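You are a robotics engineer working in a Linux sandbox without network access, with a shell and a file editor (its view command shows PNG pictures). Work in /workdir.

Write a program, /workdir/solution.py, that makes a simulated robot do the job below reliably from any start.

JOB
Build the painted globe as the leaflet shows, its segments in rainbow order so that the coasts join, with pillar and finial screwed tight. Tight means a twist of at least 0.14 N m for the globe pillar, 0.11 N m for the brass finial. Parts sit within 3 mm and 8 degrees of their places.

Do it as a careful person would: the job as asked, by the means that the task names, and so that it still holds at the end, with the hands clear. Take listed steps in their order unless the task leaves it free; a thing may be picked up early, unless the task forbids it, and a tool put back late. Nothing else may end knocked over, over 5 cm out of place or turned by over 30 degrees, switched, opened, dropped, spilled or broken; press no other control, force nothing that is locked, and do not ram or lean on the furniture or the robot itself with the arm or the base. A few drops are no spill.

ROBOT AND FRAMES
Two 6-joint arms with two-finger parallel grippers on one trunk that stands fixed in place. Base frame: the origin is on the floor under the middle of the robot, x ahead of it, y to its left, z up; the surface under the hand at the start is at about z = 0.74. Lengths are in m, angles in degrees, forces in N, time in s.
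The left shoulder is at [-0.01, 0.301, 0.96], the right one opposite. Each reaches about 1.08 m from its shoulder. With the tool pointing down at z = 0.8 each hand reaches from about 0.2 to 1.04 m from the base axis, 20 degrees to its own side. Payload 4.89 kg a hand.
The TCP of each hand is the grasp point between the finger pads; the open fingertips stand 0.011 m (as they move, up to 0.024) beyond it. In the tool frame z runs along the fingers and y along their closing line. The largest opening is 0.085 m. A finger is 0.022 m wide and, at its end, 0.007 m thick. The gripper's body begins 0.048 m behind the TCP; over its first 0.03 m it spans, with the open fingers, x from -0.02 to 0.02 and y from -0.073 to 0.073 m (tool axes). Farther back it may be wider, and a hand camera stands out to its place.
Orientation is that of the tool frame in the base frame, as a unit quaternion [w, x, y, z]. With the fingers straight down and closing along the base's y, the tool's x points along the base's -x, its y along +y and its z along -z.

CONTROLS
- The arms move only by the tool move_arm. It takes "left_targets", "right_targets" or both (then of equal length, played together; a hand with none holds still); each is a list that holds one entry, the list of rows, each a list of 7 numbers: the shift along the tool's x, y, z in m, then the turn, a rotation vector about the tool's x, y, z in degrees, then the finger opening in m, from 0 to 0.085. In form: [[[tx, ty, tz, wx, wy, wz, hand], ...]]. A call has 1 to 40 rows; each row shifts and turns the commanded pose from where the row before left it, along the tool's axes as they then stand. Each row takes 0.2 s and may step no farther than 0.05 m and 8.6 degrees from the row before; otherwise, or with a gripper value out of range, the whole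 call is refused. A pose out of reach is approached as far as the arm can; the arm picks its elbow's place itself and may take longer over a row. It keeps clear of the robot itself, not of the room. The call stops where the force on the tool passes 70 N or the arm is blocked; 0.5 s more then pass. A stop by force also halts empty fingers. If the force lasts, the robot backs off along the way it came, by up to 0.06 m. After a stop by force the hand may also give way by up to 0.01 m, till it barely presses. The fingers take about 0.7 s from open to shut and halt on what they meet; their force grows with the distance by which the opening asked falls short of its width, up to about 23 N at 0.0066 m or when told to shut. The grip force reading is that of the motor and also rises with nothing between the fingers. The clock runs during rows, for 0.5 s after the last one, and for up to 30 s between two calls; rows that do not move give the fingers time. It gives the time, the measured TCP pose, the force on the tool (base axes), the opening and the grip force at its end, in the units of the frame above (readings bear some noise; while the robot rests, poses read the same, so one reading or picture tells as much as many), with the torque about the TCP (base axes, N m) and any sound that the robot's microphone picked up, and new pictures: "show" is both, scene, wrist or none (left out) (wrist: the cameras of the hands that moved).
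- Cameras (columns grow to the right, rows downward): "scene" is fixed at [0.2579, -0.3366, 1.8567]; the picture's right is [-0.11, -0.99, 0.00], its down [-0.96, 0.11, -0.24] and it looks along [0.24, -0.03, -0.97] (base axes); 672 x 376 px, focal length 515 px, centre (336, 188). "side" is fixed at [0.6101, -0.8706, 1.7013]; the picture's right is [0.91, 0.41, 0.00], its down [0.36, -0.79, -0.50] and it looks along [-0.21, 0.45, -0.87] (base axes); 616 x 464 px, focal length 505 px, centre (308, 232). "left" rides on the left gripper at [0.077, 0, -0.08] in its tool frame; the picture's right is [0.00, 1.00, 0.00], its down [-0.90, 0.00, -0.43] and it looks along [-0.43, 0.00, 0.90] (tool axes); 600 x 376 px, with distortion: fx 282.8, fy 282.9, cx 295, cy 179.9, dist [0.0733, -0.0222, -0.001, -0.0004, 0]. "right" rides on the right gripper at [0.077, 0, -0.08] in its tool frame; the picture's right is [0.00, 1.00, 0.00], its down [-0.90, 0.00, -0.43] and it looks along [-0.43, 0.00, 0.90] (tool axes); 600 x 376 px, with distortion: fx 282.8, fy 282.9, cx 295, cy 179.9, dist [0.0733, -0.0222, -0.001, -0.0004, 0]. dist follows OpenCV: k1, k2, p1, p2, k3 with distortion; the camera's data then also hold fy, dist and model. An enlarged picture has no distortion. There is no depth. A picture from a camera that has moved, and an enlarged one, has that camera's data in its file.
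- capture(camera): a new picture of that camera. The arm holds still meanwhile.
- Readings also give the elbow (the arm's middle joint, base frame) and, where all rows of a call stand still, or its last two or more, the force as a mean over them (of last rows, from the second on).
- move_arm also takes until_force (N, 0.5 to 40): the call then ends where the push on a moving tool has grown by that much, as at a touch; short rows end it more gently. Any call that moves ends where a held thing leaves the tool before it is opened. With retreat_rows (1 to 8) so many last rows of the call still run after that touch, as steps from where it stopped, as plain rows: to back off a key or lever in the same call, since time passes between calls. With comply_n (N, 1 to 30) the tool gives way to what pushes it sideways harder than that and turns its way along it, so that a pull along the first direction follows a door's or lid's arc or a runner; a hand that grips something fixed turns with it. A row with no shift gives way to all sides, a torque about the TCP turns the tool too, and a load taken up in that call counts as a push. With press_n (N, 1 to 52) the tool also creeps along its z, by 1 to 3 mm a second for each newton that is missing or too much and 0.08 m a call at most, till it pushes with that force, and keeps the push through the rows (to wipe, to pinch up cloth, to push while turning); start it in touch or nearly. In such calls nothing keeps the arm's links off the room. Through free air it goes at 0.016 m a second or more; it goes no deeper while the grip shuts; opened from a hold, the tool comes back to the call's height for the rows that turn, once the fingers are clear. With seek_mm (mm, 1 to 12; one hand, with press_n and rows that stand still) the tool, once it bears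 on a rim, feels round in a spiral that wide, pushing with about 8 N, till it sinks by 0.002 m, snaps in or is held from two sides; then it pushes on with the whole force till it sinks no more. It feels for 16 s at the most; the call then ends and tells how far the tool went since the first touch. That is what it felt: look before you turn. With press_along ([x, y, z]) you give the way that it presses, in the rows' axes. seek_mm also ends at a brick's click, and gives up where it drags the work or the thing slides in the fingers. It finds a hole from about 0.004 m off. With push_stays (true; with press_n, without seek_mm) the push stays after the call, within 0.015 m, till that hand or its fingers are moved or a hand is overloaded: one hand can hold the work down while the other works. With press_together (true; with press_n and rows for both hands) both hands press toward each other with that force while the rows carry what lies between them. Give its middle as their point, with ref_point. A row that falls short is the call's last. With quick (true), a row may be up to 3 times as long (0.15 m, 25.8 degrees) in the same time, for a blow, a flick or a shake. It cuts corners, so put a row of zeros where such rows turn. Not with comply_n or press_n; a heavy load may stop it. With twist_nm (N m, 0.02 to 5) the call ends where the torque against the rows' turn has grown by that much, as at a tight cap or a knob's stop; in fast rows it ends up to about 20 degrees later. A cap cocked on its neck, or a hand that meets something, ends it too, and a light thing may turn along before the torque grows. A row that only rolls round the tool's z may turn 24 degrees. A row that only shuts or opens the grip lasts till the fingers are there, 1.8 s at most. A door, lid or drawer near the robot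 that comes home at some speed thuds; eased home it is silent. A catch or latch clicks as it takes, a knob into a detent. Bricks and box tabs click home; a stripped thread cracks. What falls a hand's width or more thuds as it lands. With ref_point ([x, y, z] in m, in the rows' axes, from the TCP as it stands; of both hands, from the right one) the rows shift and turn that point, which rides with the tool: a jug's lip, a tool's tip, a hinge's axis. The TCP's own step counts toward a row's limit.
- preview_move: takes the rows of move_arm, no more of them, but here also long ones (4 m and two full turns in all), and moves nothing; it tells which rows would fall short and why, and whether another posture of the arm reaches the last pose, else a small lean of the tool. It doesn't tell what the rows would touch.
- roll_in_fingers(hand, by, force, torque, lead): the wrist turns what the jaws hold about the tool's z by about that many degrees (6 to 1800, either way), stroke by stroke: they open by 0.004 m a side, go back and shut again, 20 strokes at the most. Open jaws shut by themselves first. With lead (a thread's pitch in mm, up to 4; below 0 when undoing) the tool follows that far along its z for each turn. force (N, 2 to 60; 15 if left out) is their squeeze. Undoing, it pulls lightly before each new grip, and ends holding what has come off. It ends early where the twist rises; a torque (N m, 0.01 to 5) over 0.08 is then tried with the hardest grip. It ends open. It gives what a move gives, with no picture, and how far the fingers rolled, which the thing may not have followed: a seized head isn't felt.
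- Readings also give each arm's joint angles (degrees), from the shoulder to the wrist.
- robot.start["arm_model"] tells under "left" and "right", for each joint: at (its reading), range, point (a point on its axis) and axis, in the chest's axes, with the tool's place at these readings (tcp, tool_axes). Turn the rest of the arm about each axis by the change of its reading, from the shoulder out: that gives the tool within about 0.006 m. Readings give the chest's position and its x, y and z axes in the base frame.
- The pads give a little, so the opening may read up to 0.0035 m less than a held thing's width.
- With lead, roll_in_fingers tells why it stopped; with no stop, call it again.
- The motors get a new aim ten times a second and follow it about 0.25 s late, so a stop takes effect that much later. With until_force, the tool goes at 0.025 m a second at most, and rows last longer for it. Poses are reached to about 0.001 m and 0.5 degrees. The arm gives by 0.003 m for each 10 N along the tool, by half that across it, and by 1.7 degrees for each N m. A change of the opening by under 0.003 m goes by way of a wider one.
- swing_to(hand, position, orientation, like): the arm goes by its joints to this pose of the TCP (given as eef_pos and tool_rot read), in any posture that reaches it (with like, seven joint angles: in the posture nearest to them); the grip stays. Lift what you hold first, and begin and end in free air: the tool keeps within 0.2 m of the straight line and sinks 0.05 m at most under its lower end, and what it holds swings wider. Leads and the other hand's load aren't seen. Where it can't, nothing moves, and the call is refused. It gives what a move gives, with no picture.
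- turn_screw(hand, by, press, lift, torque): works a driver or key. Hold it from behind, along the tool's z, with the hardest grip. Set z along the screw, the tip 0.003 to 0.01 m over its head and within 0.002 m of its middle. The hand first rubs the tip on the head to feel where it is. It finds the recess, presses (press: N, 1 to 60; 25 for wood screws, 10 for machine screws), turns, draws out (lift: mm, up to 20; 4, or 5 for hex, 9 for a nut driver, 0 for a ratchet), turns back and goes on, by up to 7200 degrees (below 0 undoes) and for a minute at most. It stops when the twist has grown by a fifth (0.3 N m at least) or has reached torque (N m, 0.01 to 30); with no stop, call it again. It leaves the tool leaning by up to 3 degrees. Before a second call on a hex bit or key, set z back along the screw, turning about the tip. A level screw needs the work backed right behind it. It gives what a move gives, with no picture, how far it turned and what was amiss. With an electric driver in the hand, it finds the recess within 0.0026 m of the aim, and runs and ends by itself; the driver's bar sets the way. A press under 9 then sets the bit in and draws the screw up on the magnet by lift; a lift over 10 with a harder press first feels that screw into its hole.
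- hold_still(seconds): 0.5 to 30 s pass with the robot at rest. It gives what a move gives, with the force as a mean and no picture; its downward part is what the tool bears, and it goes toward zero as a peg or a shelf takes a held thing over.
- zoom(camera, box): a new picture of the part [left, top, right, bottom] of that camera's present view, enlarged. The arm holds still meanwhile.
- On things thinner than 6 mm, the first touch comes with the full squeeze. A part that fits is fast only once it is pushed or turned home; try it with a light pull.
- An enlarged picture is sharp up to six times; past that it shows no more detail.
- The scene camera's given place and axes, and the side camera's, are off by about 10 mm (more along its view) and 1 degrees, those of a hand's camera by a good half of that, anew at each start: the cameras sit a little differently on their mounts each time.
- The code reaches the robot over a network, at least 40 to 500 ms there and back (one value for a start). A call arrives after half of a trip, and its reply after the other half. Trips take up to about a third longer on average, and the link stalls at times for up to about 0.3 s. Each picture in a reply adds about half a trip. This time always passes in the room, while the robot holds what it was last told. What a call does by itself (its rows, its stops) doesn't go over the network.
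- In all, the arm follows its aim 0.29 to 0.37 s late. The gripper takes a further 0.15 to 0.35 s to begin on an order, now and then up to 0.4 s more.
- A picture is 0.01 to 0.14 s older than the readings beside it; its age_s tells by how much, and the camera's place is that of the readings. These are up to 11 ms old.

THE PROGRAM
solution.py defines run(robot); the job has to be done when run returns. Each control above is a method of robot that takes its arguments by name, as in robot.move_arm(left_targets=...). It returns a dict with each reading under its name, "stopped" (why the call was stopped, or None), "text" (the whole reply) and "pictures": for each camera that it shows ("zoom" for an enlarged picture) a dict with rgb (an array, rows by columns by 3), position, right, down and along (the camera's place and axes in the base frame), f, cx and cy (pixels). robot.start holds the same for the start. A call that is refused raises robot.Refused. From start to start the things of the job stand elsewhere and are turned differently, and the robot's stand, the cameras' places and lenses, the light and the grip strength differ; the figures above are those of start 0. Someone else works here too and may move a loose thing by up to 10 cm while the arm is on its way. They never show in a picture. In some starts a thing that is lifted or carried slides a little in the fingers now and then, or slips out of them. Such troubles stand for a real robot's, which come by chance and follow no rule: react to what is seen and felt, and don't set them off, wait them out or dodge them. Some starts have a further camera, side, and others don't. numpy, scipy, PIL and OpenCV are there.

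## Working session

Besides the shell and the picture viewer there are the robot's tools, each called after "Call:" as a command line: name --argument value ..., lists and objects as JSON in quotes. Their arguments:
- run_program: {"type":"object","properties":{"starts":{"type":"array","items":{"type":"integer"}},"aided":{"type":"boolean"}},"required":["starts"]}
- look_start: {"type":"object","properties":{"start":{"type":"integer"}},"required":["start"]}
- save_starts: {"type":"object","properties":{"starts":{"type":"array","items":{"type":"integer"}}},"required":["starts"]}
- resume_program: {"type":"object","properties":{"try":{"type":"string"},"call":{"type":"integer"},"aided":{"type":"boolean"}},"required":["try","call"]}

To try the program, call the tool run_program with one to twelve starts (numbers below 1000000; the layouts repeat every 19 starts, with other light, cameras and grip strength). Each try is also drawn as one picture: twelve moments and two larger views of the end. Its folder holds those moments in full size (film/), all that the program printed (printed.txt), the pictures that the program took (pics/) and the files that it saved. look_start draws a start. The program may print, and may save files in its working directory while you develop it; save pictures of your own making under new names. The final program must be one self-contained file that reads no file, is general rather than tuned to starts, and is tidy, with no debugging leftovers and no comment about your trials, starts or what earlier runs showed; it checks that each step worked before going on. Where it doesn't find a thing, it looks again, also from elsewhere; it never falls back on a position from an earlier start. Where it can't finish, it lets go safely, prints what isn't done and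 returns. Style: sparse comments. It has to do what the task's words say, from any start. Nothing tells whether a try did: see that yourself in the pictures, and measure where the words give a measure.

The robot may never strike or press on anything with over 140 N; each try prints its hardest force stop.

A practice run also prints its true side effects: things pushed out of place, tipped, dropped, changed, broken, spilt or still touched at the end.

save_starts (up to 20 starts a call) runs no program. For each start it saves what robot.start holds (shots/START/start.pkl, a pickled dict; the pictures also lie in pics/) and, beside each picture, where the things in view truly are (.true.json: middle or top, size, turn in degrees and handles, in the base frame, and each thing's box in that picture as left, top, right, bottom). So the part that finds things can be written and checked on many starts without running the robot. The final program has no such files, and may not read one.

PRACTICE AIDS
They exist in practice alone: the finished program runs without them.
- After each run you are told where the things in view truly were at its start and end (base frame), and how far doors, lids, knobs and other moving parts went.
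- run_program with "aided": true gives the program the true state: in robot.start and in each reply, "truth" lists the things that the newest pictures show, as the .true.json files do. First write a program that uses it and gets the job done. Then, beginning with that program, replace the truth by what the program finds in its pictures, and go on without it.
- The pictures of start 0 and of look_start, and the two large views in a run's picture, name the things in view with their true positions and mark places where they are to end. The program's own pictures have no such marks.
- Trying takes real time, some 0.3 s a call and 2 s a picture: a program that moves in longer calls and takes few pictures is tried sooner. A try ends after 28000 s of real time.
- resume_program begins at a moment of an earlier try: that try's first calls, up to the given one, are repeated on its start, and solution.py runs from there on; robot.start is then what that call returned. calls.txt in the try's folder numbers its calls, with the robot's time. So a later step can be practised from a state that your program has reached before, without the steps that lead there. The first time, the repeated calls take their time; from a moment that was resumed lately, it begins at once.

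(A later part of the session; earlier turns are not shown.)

View /workdir/runs/023_start0/film.png

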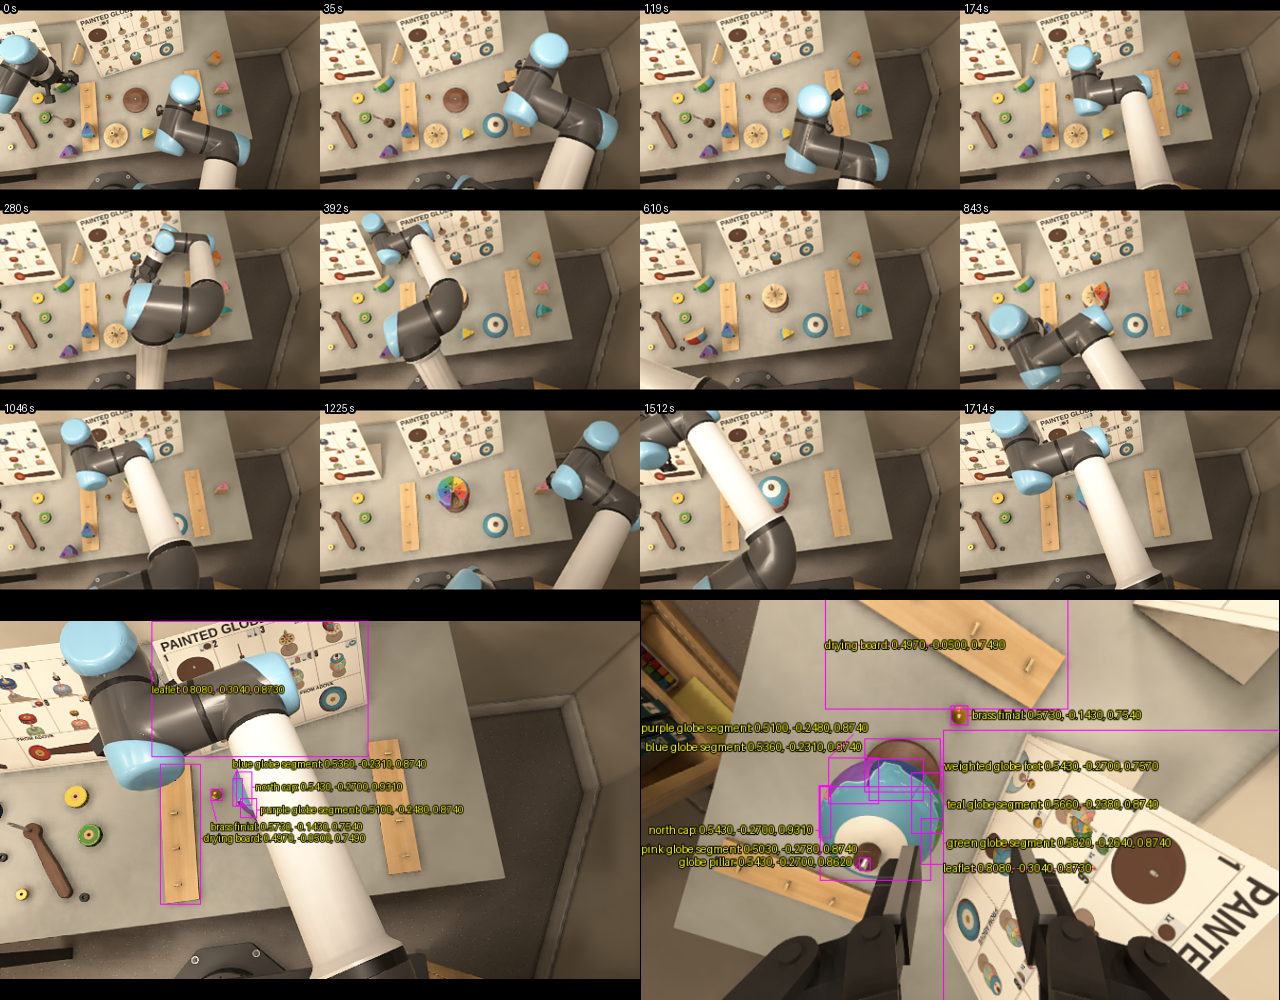

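```bash
cd /workdir; wc -l src/*.py; cat src/a_core.py src/b_shapes.py src/c_view.py
```

```text
    98 src/a_core.py
   252 src/b_shapes.py
   180 src/c_view.py
   124 src/d_room.py
   110 src/e_find.py
   156 src/g_arm.py
   226 src/h_plan.py
   631 src/m_build.py
    59 src/x1.py
     6 src/x2.py
    38 src/x_survey.py
    92 src/xlib.py
    29 src/y_dbg.py
  2001 total
"""Builds the painted globe: pillar, south cap, eight segments, north cap, finial."""
import copy
import functools
import itertools

import cv2
import numpy as np
from scipy import ndimage
from scipy.optimize import least_squares
from scipy.spatial.transform import Rotation

MM = 0.001
UP = np.array([0.0, 0.0, 1.0])
RAINBOW = ("red", "orange", "yellow", "green", "teal", "blue", "purple", "pink")


class Trouble(Exception):
    """A step did not work out."""


# ---------------------------------------------------------------- poses

def unit(v):
    return v / np.maximum(np.linalg.norm(v, axis=-1, keepdims=True), 1e-12)


def wrap(angle, period=360):
    return (angle + period / 2) % period - period / 2


def turn(vector):
    return Rotation.from_rotvec(np.array(vector, float), degrees=True).as_matrix()


def turn_of(matrix):
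    return Rotation.from_matrix(matrix).as_rotvec(degrees=True)


def rot_x(angle):
    return turn([angle, 0, 0])


def rot_y(angle):
    return turn([0, angle, 0])


def rot_z(angle):
    return turn([0, 0, angle])


def heading(v):
    return np.degrees(np.arctan2(v[1], v[0]))


def tool_down(yaw, pitch=0):
    return rot_z(yaw) @ rot_y(180 + pitch)


class Pose:
    def __init__(self, p=(0, 0, 0), R=np.eye(3)):
        self.p, self.R = np.array(p, float), np.array(R, float)

    def __matmul__(self, other):
        return Pose(self.p + self.R @ other.p, self.R @ other.R)

    def __call__(self, points):
        return np.asarray(points) @ self.R.T + self.p

    def local(self, points):
        return (points - self.p) @ self.R

    def inv(self):
        return Pose(-self.p @ self.R, self.R.T)

    def shifted(self, shift):
        return Pose(self.p + shift, self.R)

    def at_height(self, z):
        return Pose([*self.p[:2], z], self.R)

    def backed(self, distance):
        return self.shifted(-distance * self.R[:, 2])

    def turned(self, R, about):
        return Pose(about + R @ (self.p - about), R @ self.R)

    def toward(self, other, share):
        return Pose(self.p + share * (other.p - self.p), self.R @ turn(share * turn_of(self.R.T @ other.R)))

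    @property
    def yaw(self):
        return heading(self.R[:, 0])

    @property
    def tilt(self):
        return np.degrees(np.arccos(np.clip(self.R[2, 2], -1, 1)))


# ---------------------------------------------------------------- shapes
# Each part has its origin in its bottom plane, on the axis of the cylinder by which it is held.

def along(corners, step):
    """Evenly spread points on a polyline, and the line's direction at each."""
    corners = np.array(corners, float)
    legs = np.diff(corners, axis=0)
    ends = np.r_[0, np.cumsum(np.linalg.norm(legs, axis=1))]
    count = max(1, round(ends[-1] / step))
    at = (np.arange(count) + 0.5) * ends[-1] / count
    leg = np.searchsorted(ends, at) - 1
    return corners[leg] + unit(legs[leg]) * (at - ends[leg])[:, None], unit(legs[leg])


def arc(radius, z, start=0, end=360):
    a = np.radians(np.linspace(start, end, 91))
    return np.c_[radius * np.cos(a), radius * np.sin(a), np.full(len(a), z)]


def stacked(pairs):
    return tuple(np.concatenate(column) for column in zip(*pairs))


def box_distance(points, half):
    q = np.abs(points) - half
    return np.linalg.norm(np.maximum(q, 0), axis=-1) + np.minimum(q.max(axis=-1), 0)


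class Turned:
    """A body of revolution. Profile rows are (radius, height, paint up to the next row), in mm."""
    period = 0
    CELL, BORDER = 0.25 * MM, 6 * MM

    def __init__(self, profile, rims, handle=None, step=2 * MM):
        self.profile = np.array([row[:2] for row in profile]) * MM
        self.radius, self.height = self.profile.max(axis=0)
        self.middle = UP * self.height / 2
        self.bound = np.hypot(self.radius, self.height / 2)
        self.handle = handle and np.array(handle) * MM
        self.creases = stacked(along(arc(r * MM, z * MM), step) for r, z in rims)
        self.meridian = along(self.profile, step / 2)
        self.skin = self._skin([row[2] for row in profile[:-1]])
        self.hull = np.vstack([self.creases[0][::3], self.skin[0][::3]])
        self.field = self._field()

    def _skin(self, paints):
        rings = 2 * np.pi * (self.profile[1:, 0] + self.profile[:-1, 0]) / 2
        areas = rings * np.linalg.norm(np.diff(self.profile, axis=0), axis=1)
        share = (np.arange(300) + 0.5) / 300 * areas.sum()
        band = np.searchsorted(np.cumsum(areas), share)
        t = 1 - (np.cumsum(areas)[band] - share) / areas[band]
        a, b = self.profile[band], self.profile[band + 1]
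        (r, z), (dr, dz) = (a + t[:, None] * (b - a)).T, unit(b - a).T
        c, s = np.cos(2.39996 * np.arange(300)), np.sin(2.39996 * np.arange(300))
        return np.c_[r * c, r * s, z], np.c_[dz * c, dz * s, -dr], np.array(paints, dtype="U8")[band]

    def _field(self):
        r, z = np.meshgrid(np.arange(0, self.radius + self.BORDER, self.CELL),
                           np.arange(-self.BORDER, self.height + self.BORDER, self.CELL), indexing="ij")
        nearest, inside = np.full(r.shape, np.inf), np.zeros(r.shape, bool)
        for (r0, z0), (dr, dz) in zip(self.profile, np.diff(self.profile, axis=0)):
            t = np.clip(((r - r0) * dr + (z - z0) * dz) / (dr * dr + dz * dz), 0, 1)
            nearest = np.minimum(nearest, np.hypot(r - r0 - t * dr, z - z0 - t * dz))
            if dz:
                inside ^= ((z0 > z) != (z0 + dz > z)) & (r < r0 + (z - z0) * dr / dz)
        return np.where(inside, -nearest, nearest)

    def distance(self, points):
        at = np.stack([np.hypot(points[..., 0], points[..., 1]), points[..., 2] + self.BORDER], -1) / self.CELL
        within = np.clip(at, 0, np.array(self.field.shape) - 1)
        cell = np.rint(within).astype(int)
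        return self.field[cell[..., 0], cell[..., 1]] + np.linalg.norm(at - within, axis=-1) * self.CELL

    def outline(self, eye):
        """Points of the edges seen from the eye, each with the direction across its edge."""
        points, tangents = self.creases
        found = [(points, unit(np.cross(tangents, points - eye)))]
        (r, z), (dr, dz) = self.meridian[0].T, self.meridian[1].T
        cosine = (r * dz + dr * (eye[2] - z)) / (dz * np.hypot(eye[0], eye[1]) + 1e-12)
        ok = (np.abs(cosine) < 1) & (dz > 0)
        for side in (-1, 1):
            a = np.arctan2(eye[1], eye[0]) + side * np.arccos(cosine[ok])
            found.append((np.c_[r[ok] * np.cos(a), r[ok] * np.sin(a), z[ok]],
                          np.c_[dz[ok] * np.cos(a), dz[ok] * np.sin(a), -dr[ok]]))
        return stacked(found)


def dome(centre, radii, side, paint):
    return [(r, centre + side * np.sqrt(70 ** 2 - r * r), paint) for r in np.linspace(*radii, 9)[:-1]]


class SouthCap(Turned):
    period = 45
    KEY_MIDDLE, KEY_HALF = np.array([31, 0, 26.5]) * MM, np.array([8, 2.5, 4.5]) * MM

    def __init__(self):
        super().__init__([(0, 0, "grey"), *dome(67, (20.3, 36), -1, "grey"), *dome(67, (36, 53.6), -1, "sea"),
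                          (53.6, 22, "wood"), (9, 22, "wood"), (9, 106, "wood"), (0, 106)],
                         [(53.6, 22), (9, 106), (4.3, 106)], handle=(9, 91, 106))
        (x, _, z), (dx, dy, dz) = self.KEY_MIDDLE, self.KEY_HALF
        lines = [along([(x + i * dx, j * dy, h) for i, j in ((1, 1), (1, -1), (-1, -1), (-1, 1), (1, 1))], 2 * MM)
                 for h in (z - dz, z + dz - 1.5 * MM)]
        self.creases = stacked([self.creases] + [(p @ rot_z(45 * k), t @ rot_z(45 * k))
                                                 for k in range(8) for p, t in lines])

    def distance(self, points):
        r = np.hypot(points[..., 0], points[..., 1])
        a = wrap(np.arctan2(points[..., 1], points[..., 0]), np.pi / 4)
        folded = np.stack([r * np.cos(a), r * np.sin(a), points[..., 2]], -1)
        return np.minimum(super().distance(points), box_distance(folded - self.KEY_MIDDLE, self.KEY_HALF))


class Segment:
    """An eighth of a spherical belt, with a knob on top; x points away from the globe's axis."""
    period = 360
    SPHERE, EQUATOR, TOP, INNER, KNOB_OUT, GAP = np.array([69.35, 45.1, 85, 9.1, 29.2, 0.13]) * MM
    KNOB = 5.4

    def __init__(self):
        r = self.KNOB
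        self.knob = Turned([(0, 84, "own"), (r, 84, "own"), (r, 99, "own"), (r - 1, 100, "own"), (0, 100)],
                           [(r, 85), (r - 0.5, 99.5)], step=1.5 * MM)
        self.handle, self.height = np.array([r, 85, 100]) * MM, 100 * MM
        self.middle, self.bound = np.array([10.4, 0, 50]) * MM, 60 * MM
        self.axis = np.array([-self.KNOB_OUT, 0, 0])
        self.centre = self.axis + UP * self.EQUATOR
        self.flank = rot_z(112.5)[:, 0]
        heights = np.linspace(0, self.TOP, 30)
        lines = [[self._outer(z, s) for s in np.linspace(-1, 1, 15)] for z in (0, self.TOP)]
        lines += [[self._outer(z, -1), self._inner(z, -1), self._inner(z, 1), self._outer(z, 1)]
                  for z in (1.5 * MM, self.TOP)]
        lines += [[edge(z, side) for z in heights] for side in (-1, 1) for edge in (self._inner, self._outer)]
        self.creases = stacked(along(line, 2 * MM) for line in lines)
        self.skin = self._skin()
        self.hull = np.vstack([self.creases[0][::3], self.skin[0][::3], self.knob.creases[0][::4]])

    def _inner(self, z, side):
        return self.axis + [self.INNER, side * (-self.GAP - self.flank[0] * self.INNER) / self.flank[1], z]

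    def _outer(self, z, side):
        r = np.sqrt(self.SPHERE ** 2 - (z - self.EQUATOR) ** 2)
        a = side * (np.pi / 8 - self.GAP / r)
        return self.axis + [r * np.cos(a), r * np.sin(a), z]

    def _skin(self):
        rows = []
        for z in np.linspace(3 * MM, self.TOP - 3 * MM, 9):
            for s in np.linspace(-0.88, 0.88, 6):
                rows.append((self._outer(z, s), unit(self._outer(z, s) - self.centre), "map"))
            for side, t in itertools.product((-1, 1), np.linspace(0.04, 0.95, 6)):
                rows.append(((1 - t) * self._inner(z, side) + t * self._outer(z, side),
                             self.flank * [1, side, 1], "wood"))
        for count, t in enumerate(np.linspace(0.08, 0.93, 6), 1):
            for s in np.linspace(-1, 1, 2 * count + 1)[1::2]:
                for z, normal, paint in ((0, -UP, "wood"), (self.TOP, UP, "own")):
                    rows.append(((1 - t) * self._inner(z, s) + t * self._outer(z, s), normal, paint))
        for k in range(12):
            rows.append((UP * (91 + k / 2) * MM, rot_z(150 * k)[:, 0], "own"))
        return tuple(np.array(column) for column in zip(*rows))

    def distance(self, points):
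        q = points - self.axis
        x, y, z = q[..., 0], np.abs(q[..., 1]), q[..., 2]
        outward = np.maximum(np.linalg.norm(points - self.centre, axis=-1) - self.SPHERE, self.INNER - x)
        flank = self.flank[0] * x + self.flank[1] * y + self.GAP
        body = np.maximum(np.maximum(outward, flank), np.maximum(-z, z - self.TOP))
        return np.minimum(body, self.knob.distance(points))

    def outline(self, eye):
        points, tangents = self.creases
        sight = eye - self.centre
        share = self.SPHERE / np.linalg.norm(sight)
        u = unit(np.cross(sight, [0.1, 0.2, 1]))
        a = np.linspace(0, 2 * np.pi, 220, endpoint=False)[:, None]
        normals = share * unit(sight) + np.sqrt(1 - share ** 2) * (np.cos(a) * u + np.sin(a) * np.cross(unit(sight), u))
        limb = self.centre + self.SPHERE * normals
        on_body = self.distance(limb) < 0.01 * MM
        return stacked([(points, unit(np.cross(tangents, points - eye))), (limb[on_body], normals[on_body]),
                        self.knob.outline(eye)])


class Group:
    """Parts that are joined, seen as one shape."""

    def __init__(self, members):
        self.members, self.middle = members, np.zeros(3)
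        self.hull = np.vstack([pose(shape.hull) for shape, pose in members])

    def outline(self, eye):
        return stacked((pose(points), across @ pose.R.T)
                       for shape, pose in self.members for points, across in [shape.outline(pose.local(eye))])


FOOT = Turned([(0, 0, "walnut"), (60, 0, "walnut"), (60, 10, "walnut"), (48, 15, "walnut"), (30, 22, "walnut"),
               (3.8, 22, "grey"), (3.8, 33, "grey"), (3, 34, "grey"), (0, 34)],
              [(60, 0), (60, 10), (30, 22), (3, 34)])
PILLAR = Turned([(0, 0, "walnut"), (21, 0, "walnut"), (21, 6, "walnut"), (14, 13, "walnut"), (14, 31, "walnut"),
                 (18, 37, "walnut"), (18, 40, "walnut"), (4, 40, "grey"), (4, 190, "grey"), (3, 190, "grey"),
                 (3, 199.3, "grey"), (2.3, 200, "grey"), (0, 200)],
                [(21, 0), (21, 6), (18, 40), (2.3, 200)], handle=(4, 45, 190))
SOUTH = SouthCap()
SEGMENT = Segment()
NORTH = Turned([(0, 0, "wood"), *dome(-40, (57.4, 36), 1, "sea"), *dome(-40, (36, 12), 1, "grey"),
                (12, 29, "walnut"), (12, 43, "walnut"), (0, 43)],
               [(57.4, 0), (36, 20), (12, 29), (12, 43), (4.3, 43)], handle=(12, 29, 43))
FINIAL = Turned([(r, z, "brass") for r, z in ((0, 0), (9, 0), (9, 2), (12, 3), (12, 13), (4, 20), (5, 23), (3, 27),
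                                              (0, 28))],
                [(12, 3), (12, 13), (5, 23)], handle=(12, 1.5, 13), step=1.2 * MM)
SHAPES = dict(foot=FOOT, pillar=PILLAR, south=SOUTH, north=NORTH, finial=FINIAL, **dict.fromkeys(RAINBOW, SEGMENT))
# Where each part sits in the finished globe, in the leaflet's order.
SEATS = dict(foot=Pose(), pillar=Pose(UP * 22 * MM), south=Pose(UP * 62 * MM),
             **{name: Pose(UP * 84 * MM, rot_z(45 * k)) @ Pose(-SEGMENT.axis) for k, name in enumerate(RAINBOW)},
             north=Pose(UP * 169 * MM), finial=Pose(UP * 212 * MM))


# ---------------------------------------------------------------- the hand

CAMERA = Pose([0.077, 0, -0.08], rot_y(-25.47) @ rot_z(90))
PICTURE, LENS_CENTRE, FOCAL = np.array([600, 376]), np.array([295, 180]), 287
WIDE = 0.085


def finger_reach(opening):
    return -0.035 + np.sqrt(0.059 ** 2 - (opening / 2 - 0.0057) ** 2)


def finger_blocks(opening):
    """The links of both fingers, each as its eight corners in the tool frame."""
    y, t = opening / 2 / MM, finger_reach(opening) / MM
    links = [(11, (y, y + 7.5, t), (y, y + 7.5, t - 38)),
             (7.5, (y + 7, y + 13.5, t - 6.5), (y + 7, y + 13.5, t - 38)),
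             (15, (y + 2, y + 15, t - 38), (y + 2, y + 15, t - 56)),
             (15, (y + 15, y + 31, t - 43), (y + 15, y + 33, t - 57)),
             (19, (0.8 * y + 3, 0.8 * y + 16, t - 60), (7, 20, -82)),
             (16, (y + 19, y + 33, t - 52), (50 + y / 6, 63 + y / 6, t - 94))]
    return [np.array([[[(x, side * across, end[2]) for x in (-half, half)] for across in end[:2]] for end in ends]) * MM
            for half, *ends in links for side in (-1, 1)]


@functools.cache
def hand_shell(opening):
    """Balls that cover the hand with a margin: centres in the tool frame, and radii."""
    balls = []
    for index, block in enumerate(finger_blocks(opening)):
        counts = [int(np.linalg.norm(np.diff(block, axis=axis), axis=-1).max() / (8 * MM)) + 2 for axis in range(3)]
        points = ndimage.zoom(block, (*np.divide(counts, 2), 1), order=1, mode="nearest").reshape(-1, 3)
        balls += [(*point / MM, 0.8 if index < 4 else 3) for point in points]
    balls += [(0, y, -70, 26) for y in (-25, 0, 25)] + [(0, 0, z, 50) for z in range(-110, -280, -20)]
    balls += [(-40, 0, -95, 29), (-40, 0, -112, 29), (82, 0, -100, 36), (52, 0, -125, 20)]
    return np.array(balls)[:, :3] * MM, np.array(balls)[:, 3] * MM


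# ---------------------------------------------------------------- pictures

# Hue and saturation, each with its spread, in light that makes the table grey.
PAINTS = dict(red=(3, 5, 0.6, 0.1), orange=(26, 3, 0.73, 0.1), yellow=(47.5, 2.5, 0.66, 0.12),
              green=(106, 14, 0.45, 0.11), teal=(176, 7, 0.57, 0.13), blue=(223, 6, 0.55, 0.12),
              purple=(266, 11, 0.46, 0.11), pink=(338, 9, 0.35, 0.08), sea=(202.5, 6, 0.43, 0.11),
              wood=(35, 3.5, 0.33, 0.085), walnut=(18, 5, 0.35, 0.1), brass=(39, 2.7, 0.7, 0.12),
              grey=(0, 1e6, 0.02, 0.055))


def paint_tables():
    hue, saturation = np.meshgrid(np.arange(361), np.linspace(0, 1, 51), indexing="ij")
    odds = {name: np.exp(-0.5 * ((wrap(hue - h) / dh) ** 2 + ((saturation - s) / ds) ** 2))
            for name, (h, dh, s, ds) in PAINTS.items()}
    return {name: (255 * table / (sum(odds.values()) + 0.001)).astype(np.uint8) for name, table in odds.items()}


class View:
    """An undistorted picture of a hand camera."""
    TABLES = paint_tables()

    def __init__(self, picture, mount, light, opening):
        axes = Rotation.from_matrix(np.c_[picture["right"], picture["down"], picture["along"]]).as_matrix()
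        self.nominal = Pose(picture["position"], axes)
        self.tool = self.nominal @ CAMERA.inv()
        self.rgb = np.ascontiguousarray(picture["rgb"])
        self.tone = np.sqrt(cv2.GaussianBlur(self.rgb.astype(np.float32), (0, 0), 0.8) + 8)
        self.f, self.centre = picture["f"], np.array([picture["cx"], picture["cy"]]) - 0.5
        self.opening = opening
        self.adjust(mount, light)

    def adjust(self, mount, light):
        self.pose = self.nominal @ mount
        balanced = (np.maximum(self.tone ** 2 - 8, 0) / light).astype(np.float32)
        hue, saturation, value = cv2.split(cv2.cvtColor(balanced, cv2.COLOR_RGB2HSV))
        self.shades = np.rint(hue).astype(np.int16), np.rint(50 * saturation).astype(np.int16)
        self.lit, self.paints = value > np.where(saturation < 0.2, 0.48, 0.2) * np.percentile(value, 70), {}
        free = np.zeros(self.rgb.shape[:2], np.uint8)
        free[1:-1, 1:-1] = 1
        for block in finger_blocks(self.opening):
            corners = block.reshape(-1, 3)
            corners = corners + 1.5 * MM * np.sign(corners - corners.mean(axis=0))
            cv2.fillConvexPoly(free, cv2.convexHull(self.project(self.tool(corners)).astype(np.int32)), 0)
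        self.free = free.astype(bool)

    def paint(self, *names):
        """How likely each pixel has one of these paints, from 0 to 255."""
        if names not in self.paints:
            self.paints[names] = sum(self.TABLES[name] for name in names)[self.shades] * (self.lit & self.free)
        return self.paints[names]

    def project(self, points):
        q = self.pose.local(points)
        return self.centre + self.f * q[..., :2] / np.maximum(q[..., 2:], 0.005)

    def cells(self, points):
        """Row and column of each point; what lies outside falls on the picture's border."""
        at = np.clip(self.project(points) + 0.5, 0, np.array(self.free.shape[::-1]) - 1).astype(np.int32)
        return at[..., 1], at[..., 0]

    def sample(self, points):
        at = self.project(points).astype(np.float32)
        return cv2.remap(self.tone, at[..., 0], at[..., 1], cv2.INTER_LINEAR, borderMode=cv2.BORDER_REPLICATE)


def calibrate(views):
    """The camera's true seat on its mount, and the points that the views have in common."""
    sift, matcher = cv2.SIFT_create(1500, contrastThreshold=0.015), cv2.BFMatcher()
    features = []
    for view in views:
        mask = cv2.erode(view.free.astype(np.uint8), np.ones((15, 15), np.uint8))
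        keys, marks = sift.detectAndCompute(cv2.cvtColor(view.rgb, cv2.COLOR_RGB2GRAY), mask)
        at = (np.array([key.pt for key in keys]).reshape(-1, 2) - 0.25 - view.centre) / view.f
        features.append((np.c_[at, np.ones(len(at))], marks))
    pairs = np.array([(i, j, *features[i][0][best.queryIdx], *features[j][0][best.trainIdx])
                      for i, j in itertools.combinations(range(len(views)), 2)
                      if min(len(features[i][0]), len(features[j][0])) > 5
                      for best, second in matcher.knnMatch(features[i][1], features[j][1], k=2)
                      if best.distance < 0.7 * second.distance]).reshape(-1, 8)
    axes, places = np.array([v.nominal.R for v in views]), np.array([v.nominal.p for v in views])
    focal = np.array([v.f for v in views])

    def meet(x, rows):
        i, j = rows[:, :2].astype(int).T
        R, p = axes @ turn(x[3:]), places + axes @ x[:3] * MM
        a, b = np.einsum("nij,nj->ni", R[i], rows[:, 2:5]), np.einsum("nij,nj->ni", R[j], rows[:, 5:])
        normal, base = np.cross(a, b), p[j] - p[i]
        size = (normal ** 2).sum(1) + 1e-12
        s, t = (np.cross(base, b) * normal).sum(1) / size, (np.cross(base, a) * normal).sum(1) / size
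        miss = (base * normal).sum(1) / np.sqrt(size) / (np.hypot(s / focal[i], t / focal[j]) + 1e-9)
        return miss, (np.minimum(s, t) > 0.1) & (np.maximum(s, t) < 1) & (size > 0.02), p[i] + a * s[:, None]

    x = np.zeros(6)
    for limit in (20, 8, 3, 1, 0.7):
        miss, sound, points = meet(x, pairs)
        good = sound & (np.abs(miss) < limit)
        if good.sum() < 60:
            raise Trouble("the hand camera could not be calibrated")
        x = least_squares(lambda y: meet(y, pairs[good])[0], x, loss="cauchy", f_scale=limit / 3).x
    return Pose(x[:3] * MM, turn(x[3:])), points[good]


def light_colour(views, ground):
    colours = np.vstack([view.rgb[view.cells(ground)][view.free[view.cells(ground)]] for view in views]) + 1.0
    return np.median(colours / colours[:, 1:2], axis=0)


# ---------------------------------------------------------------- fitting a shape's edges to pictures

def unhidden(points, eye, bodies):
    sight = unit(eye - points)
    clear = np.ones(len(points), bool)
    for shape, pose in bodies:
        to_middle = pose(shape.middle) - points
        nearest = (to_middle * sight).sum(1)
        rows = np.flatnonzero(clear & (nearest > -shape.bound)
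                              & ((to_middle ** 2).sum(1) - nearest ** 2 < shape.bound ** 2))
        start, way = pose.local(points[rows]), sight[rows] @ pose.R
        t = np.maximum(nearest[rows] - shape.bound, 1.5 * MM)
        for _ in range(16 if len(rows) else 0):
            gap = shape.distance(start + way * t[:, None])
            clear[rows[gap < -0.2 * MM]] = False
            t = t + np.maximum(gap, 0.8 * MM) + 0.7 * MM
    return clear


def find_edges(view, shape, pose, others, reach):
    """For each visible point of the outline, the picture's edges within reach across it."""
    eye = view.pose.p
    local, across = shape.outline(pose.local(eye))
    keep = view.free[view.cells(pose(local))]
    own = [(member, pose @ seat) for member, seat in shape.members] if isinstance(shape, Group) else [(shape, pose)]
    keep[keep] = unhidden(pose(local[keep]), eye, [*own, *others])
    if keep.sum() < 5:
        return None
    local, points, across = local[keep], pose(local[keep]), across[keep] @ pose.R.T
    pixel = np.linalg.norm(points - eye, axis=1) / view.f
    count = int(np.clip(reach / np.median(pixel), 3, 45)) + 2
    steps = np.arange(-count, count + 1)
    line = points[:, None] + (across * pixel[:, None])[:, None] * steps[:, None]
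    sideways = (np.cross(across, unit(points - eye)) * pixel[:, None])[:, None]
    tone = sum(view.sample(line + k * sideways) for k in (-1.5, 0, 1.5)) / 3
    change = tone[:, 2:] - tone[:, :-2]
    grey = change.mean(axis=2)
    slope = np.sqrt(grey ** 2 + 3 * ((change - grey[..., None]) ** 2).sum(axis=2))
    before, here, after = slope[:, :-2], slope[:, 1:-1], slope[:, 2:]
    peak = np.where((here > before) & (here >= after) & (here > 0.12) & view.free[view.cells(line[:, 2:-2])], here, 0)
    best = np.argsort(-peak, axis=1)[:, :4]
    fine = steps[2:-2] + np.clip((after - before) / (2 * (2 * here - before - after) + 1e-9), -0.5, 0.5)
    strength = np.take_along_axis(peak, best, 1)
    level = (points * across).sum(1)[:, None] + np.take_along_axis(fine, best, 1) * pixel[:, None]
    return local, across, level, strength / (strength + 0.35), pixel


def fit_edges(shape, guess, views, slack, frame=None, others=(), reach=6 * MM):
    """Moves the guess until its outline lies on the pictures' edges; gives the pose and the share that does.

    slack says how far it may be off along and about the frame's axes, in mm and degrees."""
    frame = frame or Pose(guess(shape.middle))
    slack = np.array(slack, float) * np.repeat([MM, np.pi / 180], 3)
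    x, pose, support = np.zeros(6), guess, 0.0
    for width in np.geomspace(reach / 2, 0.25 * MM, 2 + int(np.log2(reach / MM + 1) + 0.5)):
        found = [edges for view in views if (edges := find_edges(view, shape, pose, others, 2.5 * width))]
        if not found:
            return guess, 0.0
        local, across, level, strength, pixel = stacked(found)
        blur = np.maximum(width, 0.8 * pixel)[:, None]
        for _ in range(8):
            points = pose(local)
            miss = level - (points * across).sum(1)[:, None]
            weight = strength * np.exp(-0.5 * (miss / blur) ** 2)
            support = np.mean((weight / (strength + 0.05)).max(axis=1) > 0.3)
            weight = weight / (weight.sum(axis=1, keepdims=True) + 0.25) / (3 * blur) ** 2
            normal = across @ frame.R
            J = np.c_[normal, np.cross(frame.local(points) - x[:3] * slack[:3], normal)] * slack
            x += np.linalg.solve(J.T * weight.sum(1) @ J + np.eye(6), J.T @ (weight * miss).sum(1) - x)
            pose = frame @ Pose((x * slack)[:3], turn(np.degrees((x * slack)[3:]))) @ frame.inv() @ guess
    return pose, support
```

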